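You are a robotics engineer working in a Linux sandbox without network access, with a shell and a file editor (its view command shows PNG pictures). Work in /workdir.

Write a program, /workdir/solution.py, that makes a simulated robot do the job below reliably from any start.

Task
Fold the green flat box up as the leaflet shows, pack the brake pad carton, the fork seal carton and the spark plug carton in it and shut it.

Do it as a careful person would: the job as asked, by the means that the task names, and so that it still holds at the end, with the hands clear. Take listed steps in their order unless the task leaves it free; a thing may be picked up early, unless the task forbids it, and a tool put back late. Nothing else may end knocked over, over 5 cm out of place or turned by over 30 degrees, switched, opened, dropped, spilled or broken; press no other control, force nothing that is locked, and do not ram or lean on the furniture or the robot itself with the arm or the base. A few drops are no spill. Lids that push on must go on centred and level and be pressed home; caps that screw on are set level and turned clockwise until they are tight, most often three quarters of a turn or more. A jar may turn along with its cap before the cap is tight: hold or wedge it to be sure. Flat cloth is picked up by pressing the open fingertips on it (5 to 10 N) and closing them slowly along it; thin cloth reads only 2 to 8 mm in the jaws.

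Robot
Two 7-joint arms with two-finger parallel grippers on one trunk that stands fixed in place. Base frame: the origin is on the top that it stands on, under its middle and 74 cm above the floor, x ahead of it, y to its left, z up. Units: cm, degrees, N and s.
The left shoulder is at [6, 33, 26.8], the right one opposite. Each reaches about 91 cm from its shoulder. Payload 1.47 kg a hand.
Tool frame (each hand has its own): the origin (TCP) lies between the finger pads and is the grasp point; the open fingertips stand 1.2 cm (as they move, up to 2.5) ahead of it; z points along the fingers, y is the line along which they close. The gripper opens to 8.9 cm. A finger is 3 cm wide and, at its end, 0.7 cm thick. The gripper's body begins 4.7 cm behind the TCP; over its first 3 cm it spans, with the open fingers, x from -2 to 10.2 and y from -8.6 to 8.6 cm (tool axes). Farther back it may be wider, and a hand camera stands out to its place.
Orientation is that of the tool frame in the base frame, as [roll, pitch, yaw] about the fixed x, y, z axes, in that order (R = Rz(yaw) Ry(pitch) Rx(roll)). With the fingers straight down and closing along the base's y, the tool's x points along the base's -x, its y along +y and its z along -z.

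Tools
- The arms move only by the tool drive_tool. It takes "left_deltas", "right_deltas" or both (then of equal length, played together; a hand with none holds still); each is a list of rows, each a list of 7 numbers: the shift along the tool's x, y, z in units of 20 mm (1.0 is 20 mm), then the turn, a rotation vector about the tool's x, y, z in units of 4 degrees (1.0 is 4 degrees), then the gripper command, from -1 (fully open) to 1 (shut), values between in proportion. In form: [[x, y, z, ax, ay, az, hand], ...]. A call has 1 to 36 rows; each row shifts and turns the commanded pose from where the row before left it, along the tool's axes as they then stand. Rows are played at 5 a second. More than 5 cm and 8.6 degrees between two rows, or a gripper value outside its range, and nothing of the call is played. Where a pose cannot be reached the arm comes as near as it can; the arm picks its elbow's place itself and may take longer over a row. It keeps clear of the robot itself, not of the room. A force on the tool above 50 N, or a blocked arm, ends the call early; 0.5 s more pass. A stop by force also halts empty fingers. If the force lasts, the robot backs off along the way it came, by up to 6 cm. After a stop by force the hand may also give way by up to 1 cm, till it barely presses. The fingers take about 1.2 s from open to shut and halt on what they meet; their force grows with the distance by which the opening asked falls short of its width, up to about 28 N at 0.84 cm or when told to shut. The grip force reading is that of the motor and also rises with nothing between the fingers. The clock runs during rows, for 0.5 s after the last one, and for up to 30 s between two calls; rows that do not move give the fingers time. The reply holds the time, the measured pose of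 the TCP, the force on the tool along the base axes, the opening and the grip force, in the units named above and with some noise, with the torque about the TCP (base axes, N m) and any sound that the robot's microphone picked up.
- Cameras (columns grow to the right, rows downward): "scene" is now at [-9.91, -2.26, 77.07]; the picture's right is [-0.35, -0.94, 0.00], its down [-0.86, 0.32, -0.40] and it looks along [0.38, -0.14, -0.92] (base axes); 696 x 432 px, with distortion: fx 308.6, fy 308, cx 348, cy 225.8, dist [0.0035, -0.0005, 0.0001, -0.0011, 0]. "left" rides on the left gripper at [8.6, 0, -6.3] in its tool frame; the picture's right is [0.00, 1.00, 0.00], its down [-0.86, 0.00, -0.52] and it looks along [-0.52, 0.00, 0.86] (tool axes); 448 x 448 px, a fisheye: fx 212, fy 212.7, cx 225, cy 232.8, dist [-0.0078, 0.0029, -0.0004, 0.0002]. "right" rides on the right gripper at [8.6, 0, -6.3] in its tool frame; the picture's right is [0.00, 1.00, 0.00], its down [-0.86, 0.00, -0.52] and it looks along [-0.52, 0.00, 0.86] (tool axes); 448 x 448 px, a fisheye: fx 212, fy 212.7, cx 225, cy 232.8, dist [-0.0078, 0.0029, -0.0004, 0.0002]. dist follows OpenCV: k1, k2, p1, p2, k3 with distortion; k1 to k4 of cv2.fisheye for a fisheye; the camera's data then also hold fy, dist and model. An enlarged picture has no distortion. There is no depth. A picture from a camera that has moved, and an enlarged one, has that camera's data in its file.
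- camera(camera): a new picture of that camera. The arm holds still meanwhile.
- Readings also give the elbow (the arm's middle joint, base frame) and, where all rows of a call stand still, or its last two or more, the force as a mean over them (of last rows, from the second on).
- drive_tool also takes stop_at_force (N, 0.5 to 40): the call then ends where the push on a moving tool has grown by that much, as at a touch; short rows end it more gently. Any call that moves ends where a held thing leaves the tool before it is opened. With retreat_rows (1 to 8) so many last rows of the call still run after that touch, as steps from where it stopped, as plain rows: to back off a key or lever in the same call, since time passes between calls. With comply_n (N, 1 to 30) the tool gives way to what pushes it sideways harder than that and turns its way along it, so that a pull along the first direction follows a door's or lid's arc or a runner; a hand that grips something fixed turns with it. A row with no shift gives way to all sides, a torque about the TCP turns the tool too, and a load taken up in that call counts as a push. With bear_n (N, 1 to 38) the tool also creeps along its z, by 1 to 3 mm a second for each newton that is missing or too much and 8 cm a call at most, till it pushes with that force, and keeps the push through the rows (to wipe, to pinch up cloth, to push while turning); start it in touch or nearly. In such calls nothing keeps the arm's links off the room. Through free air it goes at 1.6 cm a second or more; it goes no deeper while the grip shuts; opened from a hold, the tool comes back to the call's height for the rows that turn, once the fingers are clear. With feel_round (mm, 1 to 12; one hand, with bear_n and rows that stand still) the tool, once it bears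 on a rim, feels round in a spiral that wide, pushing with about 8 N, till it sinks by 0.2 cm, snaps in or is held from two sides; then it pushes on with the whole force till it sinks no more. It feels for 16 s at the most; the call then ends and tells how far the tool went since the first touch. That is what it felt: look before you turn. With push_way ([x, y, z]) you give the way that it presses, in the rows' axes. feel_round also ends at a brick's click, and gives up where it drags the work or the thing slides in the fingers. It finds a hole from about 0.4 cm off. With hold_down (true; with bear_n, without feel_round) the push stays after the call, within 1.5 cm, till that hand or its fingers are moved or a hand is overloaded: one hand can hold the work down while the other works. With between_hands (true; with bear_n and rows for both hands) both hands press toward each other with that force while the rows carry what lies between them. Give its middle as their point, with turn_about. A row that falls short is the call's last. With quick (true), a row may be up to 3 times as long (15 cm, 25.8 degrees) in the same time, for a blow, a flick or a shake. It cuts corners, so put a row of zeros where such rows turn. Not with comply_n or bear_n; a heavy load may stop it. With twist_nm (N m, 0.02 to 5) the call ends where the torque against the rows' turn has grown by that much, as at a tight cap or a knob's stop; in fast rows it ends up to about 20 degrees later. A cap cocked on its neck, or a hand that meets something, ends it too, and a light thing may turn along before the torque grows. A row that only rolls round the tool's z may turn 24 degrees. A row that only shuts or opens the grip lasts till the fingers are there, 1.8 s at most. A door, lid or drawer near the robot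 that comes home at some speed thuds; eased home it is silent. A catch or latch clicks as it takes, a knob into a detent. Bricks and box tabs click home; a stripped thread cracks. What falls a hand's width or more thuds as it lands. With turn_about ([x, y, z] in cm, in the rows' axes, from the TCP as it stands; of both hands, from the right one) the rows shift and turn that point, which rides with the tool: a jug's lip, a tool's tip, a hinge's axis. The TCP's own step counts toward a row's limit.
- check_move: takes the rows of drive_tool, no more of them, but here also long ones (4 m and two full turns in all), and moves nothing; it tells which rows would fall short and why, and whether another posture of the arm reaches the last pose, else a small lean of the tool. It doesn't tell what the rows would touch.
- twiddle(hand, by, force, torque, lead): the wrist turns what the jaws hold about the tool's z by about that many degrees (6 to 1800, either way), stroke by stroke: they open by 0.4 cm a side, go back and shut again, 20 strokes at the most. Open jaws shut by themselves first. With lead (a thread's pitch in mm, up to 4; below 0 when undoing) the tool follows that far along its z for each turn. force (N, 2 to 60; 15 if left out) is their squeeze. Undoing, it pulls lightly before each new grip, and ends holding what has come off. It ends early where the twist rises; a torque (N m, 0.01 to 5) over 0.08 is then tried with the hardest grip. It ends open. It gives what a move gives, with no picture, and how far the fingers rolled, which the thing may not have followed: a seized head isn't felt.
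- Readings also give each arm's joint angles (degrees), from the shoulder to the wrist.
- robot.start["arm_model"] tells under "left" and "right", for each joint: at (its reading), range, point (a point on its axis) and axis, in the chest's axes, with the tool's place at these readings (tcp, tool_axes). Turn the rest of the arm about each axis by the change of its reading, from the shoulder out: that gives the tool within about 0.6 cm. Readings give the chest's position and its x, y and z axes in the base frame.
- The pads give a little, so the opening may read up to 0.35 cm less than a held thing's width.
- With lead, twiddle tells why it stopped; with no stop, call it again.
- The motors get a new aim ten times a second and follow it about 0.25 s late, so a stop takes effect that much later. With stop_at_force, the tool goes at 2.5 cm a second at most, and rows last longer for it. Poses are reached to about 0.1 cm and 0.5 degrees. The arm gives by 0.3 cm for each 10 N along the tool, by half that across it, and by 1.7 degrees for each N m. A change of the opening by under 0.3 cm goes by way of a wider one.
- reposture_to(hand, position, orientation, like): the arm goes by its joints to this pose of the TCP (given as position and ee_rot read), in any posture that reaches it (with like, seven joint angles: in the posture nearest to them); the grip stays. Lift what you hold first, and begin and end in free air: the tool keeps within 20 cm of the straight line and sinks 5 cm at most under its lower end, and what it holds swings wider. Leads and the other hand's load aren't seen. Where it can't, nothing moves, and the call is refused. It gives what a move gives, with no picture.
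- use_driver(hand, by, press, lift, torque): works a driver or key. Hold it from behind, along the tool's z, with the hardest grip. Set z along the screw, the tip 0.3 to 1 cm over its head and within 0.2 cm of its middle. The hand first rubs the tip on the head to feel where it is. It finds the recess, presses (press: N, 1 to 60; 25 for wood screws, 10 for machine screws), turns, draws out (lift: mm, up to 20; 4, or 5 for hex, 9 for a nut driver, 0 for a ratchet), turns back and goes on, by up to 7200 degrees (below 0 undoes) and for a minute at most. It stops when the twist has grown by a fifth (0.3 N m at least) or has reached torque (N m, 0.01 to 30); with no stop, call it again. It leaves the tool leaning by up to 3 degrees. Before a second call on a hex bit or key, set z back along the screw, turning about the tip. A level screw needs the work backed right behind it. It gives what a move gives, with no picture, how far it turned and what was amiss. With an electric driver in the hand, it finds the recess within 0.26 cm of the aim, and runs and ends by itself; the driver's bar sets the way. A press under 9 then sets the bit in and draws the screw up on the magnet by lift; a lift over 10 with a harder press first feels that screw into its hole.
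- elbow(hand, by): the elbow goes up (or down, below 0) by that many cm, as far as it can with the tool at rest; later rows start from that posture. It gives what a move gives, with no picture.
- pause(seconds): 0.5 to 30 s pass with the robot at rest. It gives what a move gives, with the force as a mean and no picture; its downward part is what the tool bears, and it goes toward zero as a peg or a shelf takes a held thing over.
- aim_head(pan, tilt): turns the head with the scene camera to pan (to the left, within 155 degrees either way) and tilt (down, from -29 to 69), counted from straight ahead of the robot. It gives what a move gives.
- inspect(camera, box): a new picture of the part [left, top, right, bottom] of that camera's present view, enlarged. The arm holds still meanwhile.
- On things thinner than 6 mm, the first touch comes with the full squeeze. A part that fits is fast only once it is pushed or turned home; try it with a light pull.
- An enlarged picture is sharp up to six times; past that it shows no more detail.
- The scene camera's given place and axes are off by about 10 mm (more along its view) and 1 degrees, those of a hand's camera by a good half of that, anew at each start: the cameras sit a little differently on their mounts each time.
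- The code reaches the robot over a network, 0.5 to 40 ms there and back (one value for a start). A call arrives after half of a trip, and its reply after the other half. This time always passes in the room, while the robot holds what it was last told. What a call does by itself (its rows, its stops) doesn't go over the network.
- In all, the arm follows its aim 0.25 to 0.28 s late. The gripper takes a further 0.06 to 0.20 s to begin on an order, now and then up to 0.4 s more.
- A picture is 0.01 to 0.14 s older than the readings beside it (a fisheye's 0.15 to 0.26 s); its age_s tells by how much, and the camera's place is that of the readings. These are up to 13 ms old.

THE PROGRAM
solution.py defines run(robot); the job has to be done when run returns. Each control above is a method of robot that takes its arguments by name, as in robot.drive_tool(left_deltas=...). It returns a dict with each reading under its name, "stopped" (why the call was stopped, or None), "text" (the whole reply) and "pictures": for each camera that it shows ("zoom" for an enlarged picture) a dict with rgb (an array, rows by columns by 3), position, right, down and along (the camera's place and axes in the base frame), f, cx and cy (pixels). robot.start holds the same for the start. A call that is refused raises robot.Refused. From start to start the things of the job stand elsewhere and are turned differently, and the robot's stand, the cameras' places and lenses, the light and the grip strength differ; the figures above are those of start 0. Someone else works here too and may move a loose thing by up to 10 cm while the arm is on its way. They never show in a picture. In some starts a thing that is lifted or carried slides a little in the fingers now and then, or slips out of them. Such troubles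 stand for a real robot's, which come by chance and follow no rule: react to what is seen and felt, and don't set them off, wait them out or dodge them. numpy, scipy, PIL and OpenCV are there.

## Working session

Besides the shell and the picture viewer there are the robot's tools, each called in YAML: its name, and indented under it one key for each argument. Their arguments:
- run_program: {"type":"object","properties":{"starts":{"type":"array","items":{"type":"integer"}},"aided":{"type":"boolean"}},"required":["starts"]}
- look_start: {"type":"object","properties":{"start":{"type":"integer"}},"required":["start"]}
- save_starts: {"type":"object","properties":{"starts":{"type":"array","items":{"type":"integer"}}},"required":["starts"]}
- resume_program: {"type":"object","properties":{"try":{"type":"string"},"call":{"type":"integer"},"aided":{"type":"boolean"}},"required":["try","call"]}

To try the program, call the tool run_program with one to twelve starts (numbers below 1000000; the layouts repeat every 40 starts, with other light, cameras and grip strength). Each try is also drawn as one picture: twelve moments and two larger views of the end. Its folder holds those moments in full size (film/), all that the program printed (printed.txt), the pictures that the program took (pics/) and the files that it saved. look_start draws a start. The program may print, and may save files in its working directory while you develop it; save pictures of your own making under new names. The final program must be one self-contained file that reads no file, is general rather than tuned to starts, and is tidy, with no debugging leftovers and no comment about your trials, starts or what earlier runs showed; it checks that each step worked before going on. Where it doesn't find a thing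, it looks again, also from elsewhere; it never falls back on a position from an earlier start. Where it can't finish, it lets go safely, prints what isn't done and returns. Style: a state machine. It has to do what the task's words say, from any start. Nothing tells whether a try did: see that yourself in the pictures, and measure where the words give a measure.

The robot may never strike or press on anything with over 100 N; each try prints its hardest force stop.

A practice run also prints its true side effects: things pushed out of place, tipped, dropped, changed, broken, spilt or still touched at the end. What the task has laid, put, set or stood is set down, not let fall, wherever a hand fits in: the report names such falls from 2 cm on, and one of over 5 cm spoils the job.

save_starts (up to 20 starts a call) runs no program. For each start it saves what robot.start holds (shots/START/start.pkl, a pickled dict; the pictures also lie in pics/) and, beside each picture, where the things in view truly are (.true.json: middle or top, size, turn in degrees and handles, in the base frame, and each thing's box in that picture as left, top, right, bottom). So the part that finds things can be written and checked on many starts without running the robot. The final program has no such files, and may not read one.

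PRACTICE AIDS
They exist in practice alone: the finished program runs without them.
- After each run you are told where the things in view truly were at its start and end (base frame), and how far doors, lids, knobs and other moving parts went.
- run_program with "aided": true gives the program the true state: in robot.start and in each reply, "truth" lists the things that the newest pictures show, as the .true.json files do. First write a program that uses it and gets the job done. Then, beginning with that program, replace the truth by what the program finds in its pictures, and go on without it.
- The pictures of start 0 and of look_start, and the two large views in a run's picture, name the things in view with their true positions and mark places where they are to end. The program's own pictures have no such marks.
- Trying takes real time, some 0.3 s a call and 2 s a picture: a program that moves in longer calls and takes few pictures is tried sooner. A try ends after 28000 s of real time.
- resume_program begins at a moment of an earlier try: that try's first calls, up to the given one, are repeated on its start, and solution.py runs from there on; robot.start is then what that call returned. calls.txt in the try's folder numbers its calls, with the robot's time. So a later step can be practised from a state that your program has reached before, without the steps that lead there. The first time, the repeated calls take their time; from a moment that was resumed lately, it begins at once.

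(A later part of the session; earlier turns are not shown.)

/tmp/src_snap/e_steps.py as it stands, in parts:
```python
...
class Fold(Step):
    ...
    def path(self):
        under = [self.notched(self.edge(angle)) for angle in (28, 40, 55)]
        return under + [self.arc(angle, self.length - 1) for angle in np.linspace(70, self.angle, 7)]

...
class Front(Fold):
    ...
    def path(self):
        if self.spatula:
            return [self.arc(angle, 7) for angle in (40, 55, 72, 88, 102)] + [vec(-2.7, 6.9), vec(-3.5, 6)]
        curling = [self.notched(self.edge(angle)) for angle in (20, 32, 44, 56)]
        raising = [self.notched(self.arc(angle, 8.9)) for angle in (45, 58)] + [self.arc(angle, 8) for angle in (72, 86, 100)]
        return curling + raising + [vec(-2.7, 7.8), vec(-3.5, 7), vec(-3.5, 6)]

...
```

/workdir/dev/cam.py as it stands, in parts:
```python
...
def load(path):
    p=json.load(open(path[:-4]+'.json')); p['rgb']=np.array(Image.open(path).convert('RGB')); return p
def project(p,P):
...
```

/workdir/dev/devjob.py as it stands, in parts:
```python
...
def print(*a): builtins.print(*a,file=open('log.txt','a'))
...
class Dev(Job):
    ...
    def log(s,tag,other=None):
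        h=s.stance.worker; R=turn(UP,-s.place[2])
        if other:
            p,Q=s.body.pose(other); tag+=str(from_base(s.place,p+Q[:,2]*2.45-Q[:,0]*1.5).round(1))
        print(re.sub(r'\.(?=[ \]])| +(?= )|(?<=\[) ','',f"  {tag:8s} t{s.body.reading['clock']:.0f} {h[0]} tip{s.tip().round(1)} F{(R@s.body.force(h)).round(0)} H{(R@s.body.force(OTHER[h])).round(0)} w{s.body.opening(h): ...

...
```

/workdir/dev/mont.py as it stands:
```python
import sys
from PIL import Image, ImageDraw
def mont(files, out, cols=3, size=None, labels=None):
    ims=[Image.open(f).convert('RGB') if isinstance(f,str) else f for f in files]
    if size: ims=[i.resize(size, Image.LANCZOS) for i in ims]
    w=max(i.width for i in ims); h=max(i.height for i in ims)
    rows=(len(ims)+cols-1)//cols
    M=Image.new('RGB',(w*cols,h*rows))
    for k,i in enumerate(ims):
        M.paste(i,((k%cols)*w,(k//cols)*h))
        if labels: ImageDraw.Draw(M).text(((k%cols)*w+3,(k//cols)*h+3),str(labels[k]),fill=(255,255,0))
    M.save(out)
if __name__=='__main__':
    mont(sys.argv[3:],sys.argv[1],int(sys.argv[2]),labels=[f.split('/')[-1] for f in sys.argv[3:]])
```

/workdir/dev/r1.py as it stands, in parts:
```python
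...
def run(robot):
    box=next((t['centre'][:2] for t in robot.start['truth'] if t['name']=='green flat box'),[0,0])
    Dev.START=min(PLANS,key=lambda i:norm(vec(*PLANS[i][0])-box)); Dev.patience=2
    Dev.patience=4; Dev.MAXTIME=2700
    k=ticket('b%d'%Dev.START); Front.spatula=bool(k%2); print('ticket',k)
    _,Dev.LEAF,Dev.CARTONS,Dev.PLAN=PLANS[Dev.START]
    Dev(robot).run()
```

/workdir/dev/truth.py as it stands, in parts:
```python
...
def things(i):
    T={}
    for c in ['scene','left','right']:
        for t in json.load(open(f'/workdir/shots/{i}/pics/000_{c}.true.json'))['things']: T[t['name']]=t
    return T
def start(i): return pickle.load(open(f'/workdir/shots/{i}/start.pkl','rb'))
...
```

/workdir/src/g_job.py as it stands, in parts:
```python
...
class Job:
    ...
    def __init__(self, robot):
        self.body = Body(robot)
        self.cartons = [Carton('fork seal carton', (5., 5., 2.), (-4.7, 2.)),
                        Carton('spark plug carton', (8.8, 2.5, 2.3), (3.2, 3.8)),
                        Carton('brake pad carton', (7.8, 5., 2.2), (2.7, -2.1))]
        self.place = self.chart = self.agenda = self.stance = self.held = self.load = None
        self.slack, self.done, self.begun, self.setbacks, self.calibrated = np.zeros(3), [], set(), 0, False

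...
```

View /workdir/view/a.png

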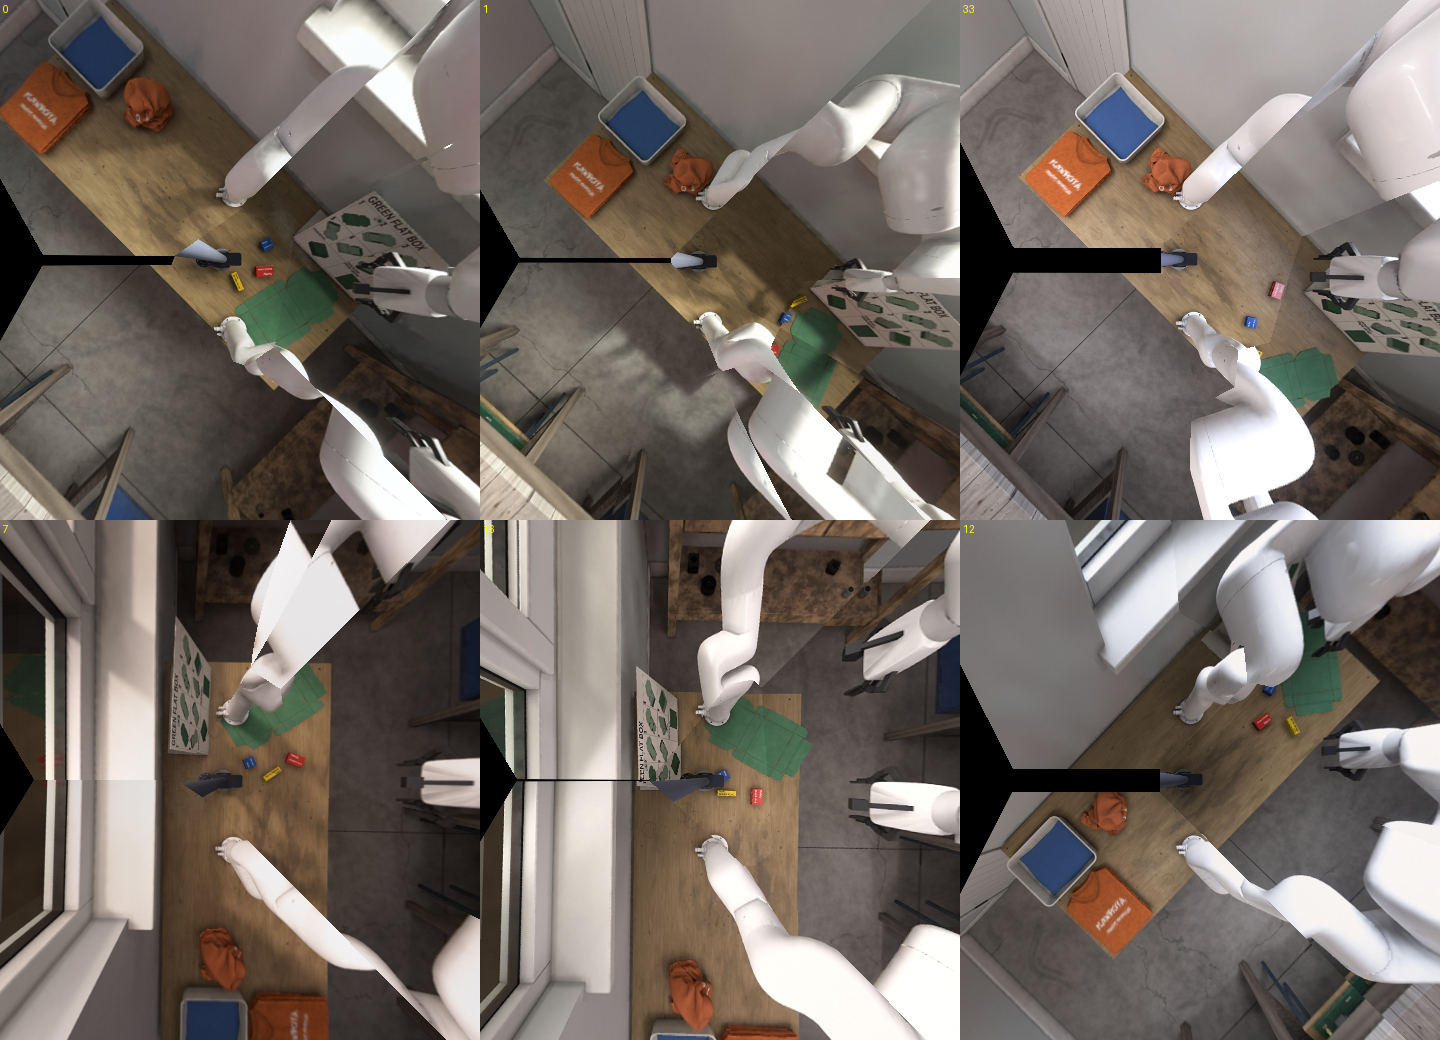

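View /workdir/view/b.png

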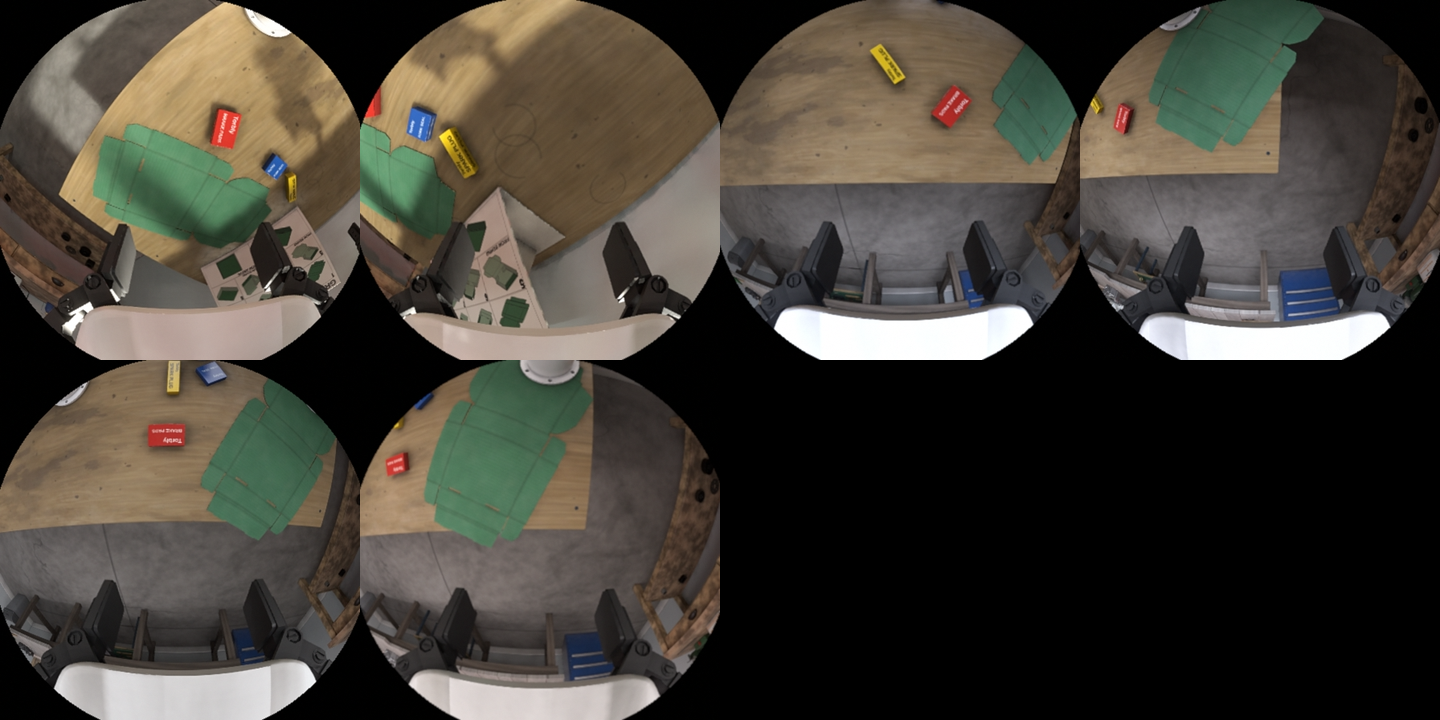

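```bash
cd /workdir; cat > /tmp/v2.py <<'E'
import pickle,sys,glob; sys.path.insert(0,'/workdir/dev')
from PIL import Image
from mont import mont
run=sys.argv[1]
fs=sorted(glob.glob(f'runs/{run}/shot*.pkl')); 
if len(sys.argv)==2:
    o=[]
    for k,f in enumerate(fs):
        d=pickle.load(open(f,'rb')); o.append(f"{k}:{list(d['pictures'])[0][0]}{len(d['done'])}")
    print(' '.join(o))
else:
    ims=[];L=[]
    for k in map(int,sys.argv[2:]):
        d=pickle.load(open(fs[k],'rb')); ims.append(Image.fromarray(list(d['pictures'].values())[0]['rgb'])); L.append(k)
    mont(ims,'view/a.png',3,size=(600,600),labels=L)
E
python /tmp/v2.py 061_start88
```

```text
0:r0 1:r0 2:r0 3:r0 4:l0 5:l0 6:r0 7:r0 8:r0 9:r0 10:l0 11:l0 12:l0 13:r0 14:r0 15:r0 16:l0 17:r0 18:l0 19:r0 20:r1 21:r1 22:l1 23:r1 24:l1 25:r1 26:l2 27:r2 28:l2 29:r2 30:l3 31:r3 32:l3 33:r3 34:l4 35:r4 36:l4 37:r4 38:r5 39:r5 40:l5 41:r5 42:l5 43:r5 44:l6 45:r6 46:l6 47:r6 48:l7 49:r7 50:l7 51:r7 52:l8 53:l8 54:l8 55:r8 56:l8 57:r8 58:l9 59:r9 60:l10 61:l10 62:l10 63:l10 64:l10 65:l10 66:l11 67:r11 68:s11 69:s11 70:s11 71:s11 72:s11 73:l11 74:r11
```

```bash
cd /workdir; python /tmp/v2.py 061_start88 22 36 44 47 66 74
```

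```text
(no output)
```

View /workdir/view/a.png

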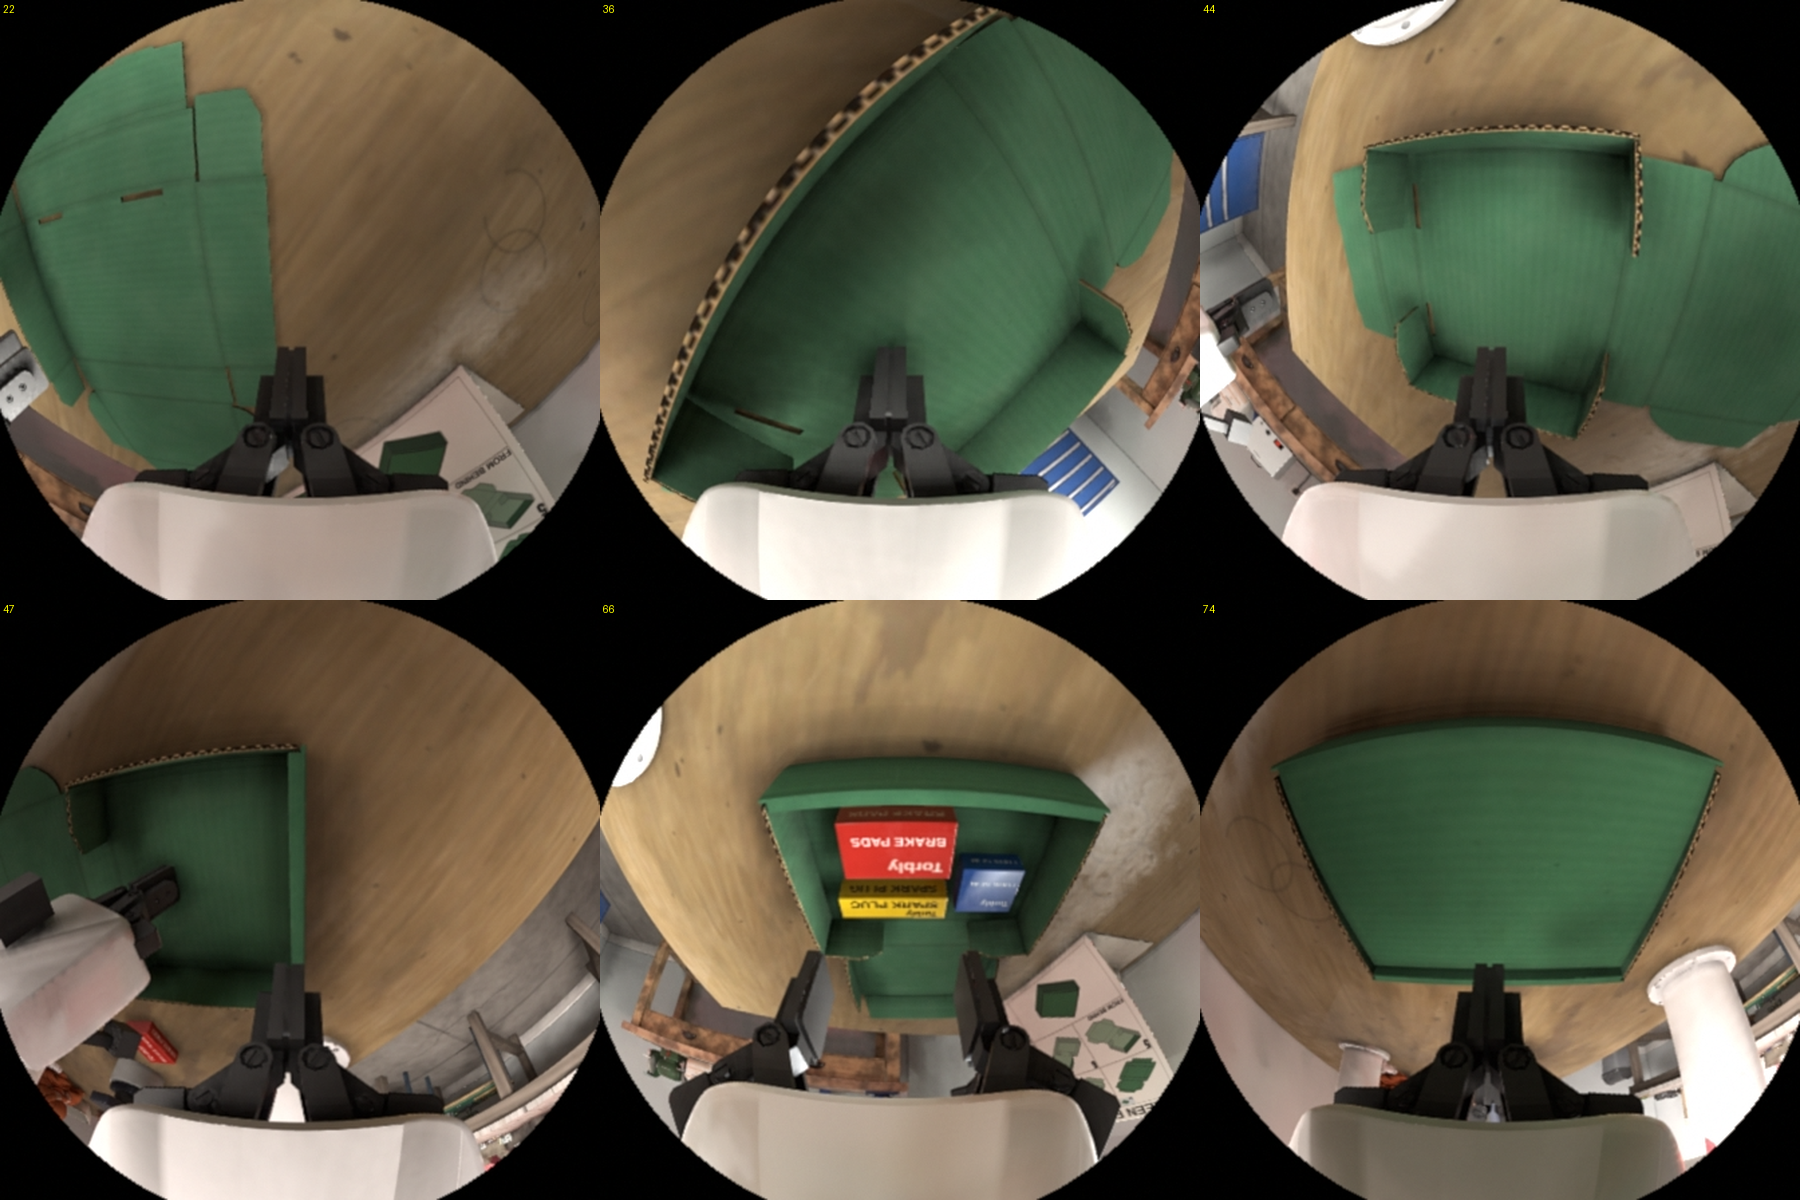

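```bash
cd /workdir; cat > /tmp/v3.py <<'E'
import pickle,sys; sys.path.insert(0,'/workdir/dev')
import numpy as np, cv2, truth
from cam import *
import matplotlib; matplotlib.use('Agg'); import matplotlib.pyplot as plt
fig,ax=plt.subplots(1,2,figsize=(16,8))
rng=np.random.default_rng(0)
for i in range(40):
    st=truth.start(i); T=truth.things(i)
    for n,p in st['pictures'].items():
        im=cv2.GaussianBlur(p['rgb'].astype('f4'),(0,0),0.8)+4; L=np.log(im); A=np.stack([L[...,0]-L[...,1],L[...,1]-L[...,2]],-1)
        def put(P,c,k=0,s=4):
            uv,ok=project(p,P); h,w=im.shape[:2]; ok&=(uv>5).all(1)&(uv<[w-5,h-5 if n=='scene' else 290]).all(1)
            if n!='scene': ok&=np.hypot(*(uv-224).T)<215
            u=uv[ok].round().astype(int); v=A[u[:,1],u[:,0]]; ax[k].scatter(v[:,0],v[:,1],c=c,s=s,lw=0)
        b=T['green flat box']; R=truth.Rz(b['yaw'])
        if n!='scene': put(np.c_[rng.uniform(-7,7,25),rng.uniform(-12,25,25),np.zeros(25)]@R.T+b['centre'],'g')
        for nm,c,sz in (('brake pad carton','r',(2.5,1.2)),('fork seal carton','b',(1.2,1.2)),('spark plug carton','y',(3,.5))):
            if n!='scene' and nm in T:
                t=T[nm]; put(np.c_[rng.uniform(-1,1,(20,2))*sz,np.zeros(20)+1]@truth.Rz(t['yaw']).T+t['centre'],c)
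        if i not in (0,11,23,25,7,9,12,15,16,19,24,27,31,36):
            Q=truth.Rz(-45)
            if n!='scene': put(np.c_[rng.uniform(-10,30,30),rng.uniform(-20,45,30),np.zeros(30)]@Q.T,'saddlebrown',1)
            else: put(np.c_[rng.uniform(8,25,30),rng.uniform(-8,25,30),np.zeros(30)]@Q.T,'orange',1)
            put(np.c_[rng.uniform(0,70,30),rng.uniform(-50,-30,30),np.zeros(30)]@Q.T,'k',1)
            put(np.c_[rng.uniform(0,30,20),rng.uniform(58,70,20),np.zeros(20)]@Q.T,'c',1)
            if n!='scene': put(np.c_[rng.uniform(105,130,30),rng.uniform(-20,30,30),np.zeros(30)]@Q.T,'m',1)
ax[1].set_xlim(-.3,.8); ax[1].set_ylim(-.3,.9)
for a in ax: a.grid()
plt.tight_layout(); plt.savefig('view/a.png',dpi=80)
E
python /tmp/v3.py
```

```text
Traceback (most recent call last):
  File "/tmp/v3.py", line 4, in <module>
    import matplotlib; matplotlib.use('Agg'); import matplotlib.pyplot as plt
    ^^^^^^^^^^^^^^^^^
ModuleNotFoundError: No module named 'matplotlib'
```

```bash
cd /workdir; wc -l src/*.py dev/*.py; cat src/a_head.py src/b_arm.py
```

```text
    90 src/a_head.py
   136 src/b_arm.py
   227 src/c_body.py
   460 src/e_steps.py
   174 src/f_plan.py
   378 src/g_job.py
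    41 dev/b1.py
    35 dev/b2.py
    16 dev/b3.py
    24 dev/cam.py
    86 dev/devjob.py
    18 dev/e1.py
    33 dev/e2.py
    31 dev/e3.py
    44 dev/e4.py
    24 dev/e5.py
    14 dev/e6.py
     7 dev/ed.py
    94 dev/fake.py
    27 dev/g1.py
    14 dev/g2.py
     7 dev/g3.py
    32 dev/kin.py
    94 dev/lib0.py
    15 dev/mkr.py
    14 dev/mont.py
    18 dev/p1.py
    11 dev/p2.py
     7 dev/p3.py
    17 dev/p4.py
     1 dev/plan31.py
     1 dev/plan8.py
    36 dev/probe.py
    12 dev/r1.py
     7 dev/rooms.py
    10 dev/stands.py
    13 dev/t1.py
    17 dev/tplan.py
     9 dev/truth.py
  2294 total
"""Fold a flat mailer box, pack three cartons in it and shut it, with two arms.

Units are cm, degrees and N. The box frame has its origin under the middle of the box's floor,
Y towards the lid and X to the right of that.
"""
import itertools
import re
from dataclasses import dataclass

import cv2
import numpy as np
from scipy import ndimage, optimize, sparse
from scipy.sparse.csgraph import dijkstra
from scipy.spatial.transform import Rotation

HANDS = ('left', 'right')
OTHER = {'left': 'right', 'right': 'left'}
UP = np.array([0., 0., 1.])


class Trouble(Exception):
    """A step did not work."""


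# ---------------------------------------------------------------- geometry

def vec(*values):
    return np.array(values, float)


def norm(v):
    return np.sqrt(np.einsum('...i,...i', v, v))


def sin(degrees):
    return np.sin(np.radians(degrees))


def cos(degrees):
    return np.cos(np.radians(degrees))


def wrap(degrees):
    return (degrees + 180) % 360 - 180


def heading(degrees):
    """The level unit vector with that azimuth."""
    return np.stack([cos(degrees), sin(degrees), np.zeros_like(degrees, float)], -1)


def azimuth(v):
    return np.degrees(np.arctan2(v[..., 1], v[..., 0]))


def turn(axis, degrees):
    """Rotation matrices about one unit axis."""
    x, y, z = axis
    k = np.array([[0, -z, y], [z, 0, -x], [-y, x, 0]])
    degrees = np.asarray(degrees, float)[..., None, None]
    return np.eye(3) + sin(degrees) * k + (1 - cos(degrees)) * (k @ k)


def spun(points, degrees):
    """Points turned about the vertical."""
    x, y, z = np.moveaxis(points, -1, 0)
    return np.stack(np.broadcast_arrays(cos(degrees) * x - sin(degrees) * y, sin(degrees) * x + cos(degrees) * y, z), -1)


def to_base(place, points):
    """Points of the frame that stands at place (x, y, yaw), in the base frame."""
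    place = np.asarray(place, float)
    return spun(points, place[..., 2]) + place * [1, 1, 0]


def from_base(place, points):
    place = np.asarray(place, float)
    return spun(points - place * [1, 1, 0], -place[..., 2])


def attitude(towards, lean=0., camera=0.):
    """Fingers down, the hand's body leaning towards an azimuth, its camera so far round from that."""
    return turn(UP, towards) @ turn([0, 1, 0], lean) @ turn(UP, camera) @ np.diag([1., -1., -1.])


def beyond(a, b):
    """The signed distance from a square corner, of points that lie so far outside its two sides."""
    return np.sqrt(np.maximum(a, 0) ** 2 + np.maximum(b, 0) ** 2) + np.minimum(np.maximum(a, b), 0)


# ---------------------------------------------------------------- arms and what stands in their way

OPEN = 8.9
TIP = 0.65      # thickness of a fingertip
HAND_BALLS = np.array([  # x, y, z in the tool frame, radius, and share in the opening; the first four are the fingers
    [0, 0, 0.9, 1.6, 0.5], [0, 0, 0.9, 1.6, -0.5], [0, 0, -1.8, 1.9, 0.5], [0, 0, -1.8, 1.9, -0.5],
    [0, 2, -4, 1.9, 0.45], [0, -2, -4, 1.9, -0.45], [0, 3.2, -7.5, 2.8, 0.2], [0, -3.2, -7.5, 2.8, -0.2],
    [7.8, 0, -7.8, 3.2, 0], [3.5, 0, -9, 3.5, 0], [-3.5, 0, -12, 3.2, 0], [0, 0, -13, 5, 0], [0, 0, -19, 5, 0],
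    [0, 0, -24.7, 5.5, 0]])
ARM_RADII = np.r_[HAND_BALLS[:, 3], 7, 7, 5.5, 6.5, 10, 7, 7, 10]


def finger_length(width):
    """How far the fingertips stand ahead of the TCP."""
    return np.sqrt(30.25 - (width / 2 - 0.9) ** 2) - 2.98


class Arm:
    """Kinematics of one arm, for many postures at once."""

    def __init__(self, start, hand):
        model = start['arm_model'][hand]
        axes, chest = np.array(start['chest axes']).T, np.array(start['chest position'])
        self.zero = np.array(model['at'])
        self.low, self.high = np.array(model['range']).T
        self.points = np.array(model['point']) @ axes.T + chest
        self.axes = np.array(model['axis']) @ axes.T
        self.axes /= norm(self.axes)[:, None]
        self.tcp = axes @ model['tcp'] + chest
        self.tool = Rotation.from_matrix(axes @ np.array(model['tool_axes']).T).as_matrix()
        self.foot = self.points[0] * [1, 1, 0]
        self.sense = np.sign(self.axes[0, 2])

    def frames(self, q):
        """The tool's position and axes, and a point and the axis of each joint."""
        q = np.asarray(q, float)
        rotation, shift, points, axes = np.broadcast_to(np.eye(3), q.shape[:-1] + (3, 3)), 0., [], []
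        for i in range(7):
            points.append(rotation @ self.points[i] + shift)
            axes.append(rotation @ self.axes[i])
            rotation = rotation @ turn(self.axes[i], q[..., i] - self.zero[i])
            shift = points[-1] - rotation @ self.points[i]
        return rotation @ self.tcp + shift, rotation @ self.tool, np.stack(points, -2), np.stack(axes, -2)

    def guess(self, position, rotation, swivel=0.):
        """An elbow-up posture that roughly suits a pose."""
        reach = position - 20 * rotation[..., 2] - self.foot
        q = np.zeros(reach.shape[:-1] + (7,)) + [0, 20, swivel, 105, 0, 55, 0]
        q[..., 0] = self.sense * azimuth(reach) - swivel
        _, tool, _, axes = self.frames(q)
        q[..., 6] = np.degrees(np.arctan2((np.cross(tool[..., 0], rotation[..., 0]) * axes[..., 6, :]).sum(-1),
                                          (tool[..., 0] * rotation[..., 0]).sum(-1)))
        return q

    def solve(self, position, rotation, q, rounds=10):
        """The posture next to q that reaches a pose, and by how much it misses."""
        for i in range(rounds + 1):
            at, tool, points, axes = self.frames(q)
            error = np.concatenate([position - at, 12.5 * np.cross(tool, rotation, axis=-2).sum(-1)], -1)
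            if i == rounds or norm(error).max() < 0.01:
                return q, norm(error)
            error *= np.minimum(1, 15 / (norm(error) + 1e-9))[..., None]
            slope = np.concatenate([np.cross(axes, at[..., None, :] - points), 25 * axes], -1)
            push = np.linalg.solve(slope.swapaxes(-1, -2) @ slope + 3 * np.eye(6), error[..., None])
            q = q + np.degrees(slope @ push)[..., 0]

    def follow(self, poses, swivel=0., q=None):
        """Postures along a run of poses (first axis), and the least slack that they leave."""
        fresh = q is None
        q = self.guess(*poses[0][:2], swivel) if fresh else q
        postures, slack = [], np.inf
        for position, rotation, *_ in poses:
            q, miss = self.solve(position, rotation, q, 6 if postures else 10)
            if not postures and fresh:
                q = np.concatenate([q[..., :6], wrap(q[..., 6:])], -1)
            limits = np.minimum(q - self.low, self.high - q).min(-1) - 4
            stretched = np.minimum(q[..., 3] - 42, q[..., 5] - 6)      # elbow and wrist stay bent
            slack = np.minimum(slack, np.where(miss < 0.3, np.minimum(limits, stretched) / 3, -10 - miss))
            postures.append(q)
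        return np.array(postures), slack

    def balls(self, q, width=0.):
        """Middles of the balls (ARM_RADII) that enclose the hand and the arm."""
        at, tool, points, axes = self.frames(q)
        shoulder, upper, elbow, wrist = (points[..., i, :] for i in (1, 2, 3, 5))
        links = [wrist - back * self.sense * axes[..., 4, :] for back in (0, 9, 18, 27)] + [elbow]
        links += [upper + share * (shoulder - upper) for share in (0.33, 0.67, 1)]
        spread = np.multiply.outer(width, np.outer(HAND_BALLS[:, 4], [0, 1, 0]))
        hand = at[..., None, :] + (HAND_BALLS[:, :3] + spread) @ tool.swapaxes(-1, -2)
        return np.concatenate([hand, np.stack(links, -2)], -2)


def distances(points, others):
    """The distance of each point from each of the others."""
    squares = (points ** 2).sum(-1)[..., None] + (others ** 2).sum(-1)[..., None, :] - 2 * points @ others.swapaxes(-1, -2)
    return np.sqrt(np.maximum(squares, 0))


def gap_between(balls, others):
    return (distances(balls, others) - ARM_RADII[:, None] - ARM_RADII).min((-1, -2))


@dataclass
class Room:
    """The table and the leaflet, in a frame whose Y runs towards the wall."""
    yaw: float
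    low: np.ndarray         # the table's corners
    high: np.ndarray
    leaflet: np.ndarray     # its place in the base frame
    feet: list              # where the arms stand

    def inside(self, points):
        """How far within the table's edge the points lie."""
        x, y, _ = np.moveaxis(spun(points, -self.yaw), -1, 0)
        return -beyond(np.maximum(self.low[0] - x, x - self.high[0]), np.maximum(self.low[1] - y, y - self.high[1]))

    def distance(self, points):
        """Distance from the wall with its window sill, the leaflet, the mast and the arms' feet."""
        x, y, z = np.moveaxis(points, -1, 0)
        wall = self.high[1] - points @ heading(self.yaw + 90.)
        sill = beyond(wall - 6.5, np.abs(z - 37.5) - 8.5)
        across, deep, _ = np.abs(np.moveaxis(from_base(self.leaflet, points), -1, 0))
        leaflet = beyond(across - 21, np.maximum((deep - 9.5) * 0.941 + z * 0.337, z - 26.5))
        pole = np.hypot(0.965 * x + 0.26 * np.maximum(z - 8, 0), y) - 2.5
        plate = beyond(beyond(np.abs(x + 2.5) - 9.5, np.abs(y) - 3), np.abs(z - 9.2) - 1.3)
        feet = [beyond(np.hypot(x - foot[0], y - foot[1]) - 6.4, z - 20) for foot in self.feet]
        return np.min([wall, sill, leaflet, pole, plate, beyond(np.hypot(x, y) - 4.8, z - 8), *feet], 0)

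    def clearance(self, balls, level=0.):
        """The room that an arm leaves; all but the fingers keep above the level."""
        free = (self.distance(balls[..., :-2, :]) - ARM_RADII[:-2]).min(-1)
        own = norm(balls[..., :-7, :] - balls[..., -1:, :]) - ARM_RADII[:-7] - ARM_RADII[-1]
        above = balls[..., 4:, 2] - ARM_RADII[4:] - level + 3
        return np.min([free, own.min(-1) + 2, above.min(-1)], 0)
```

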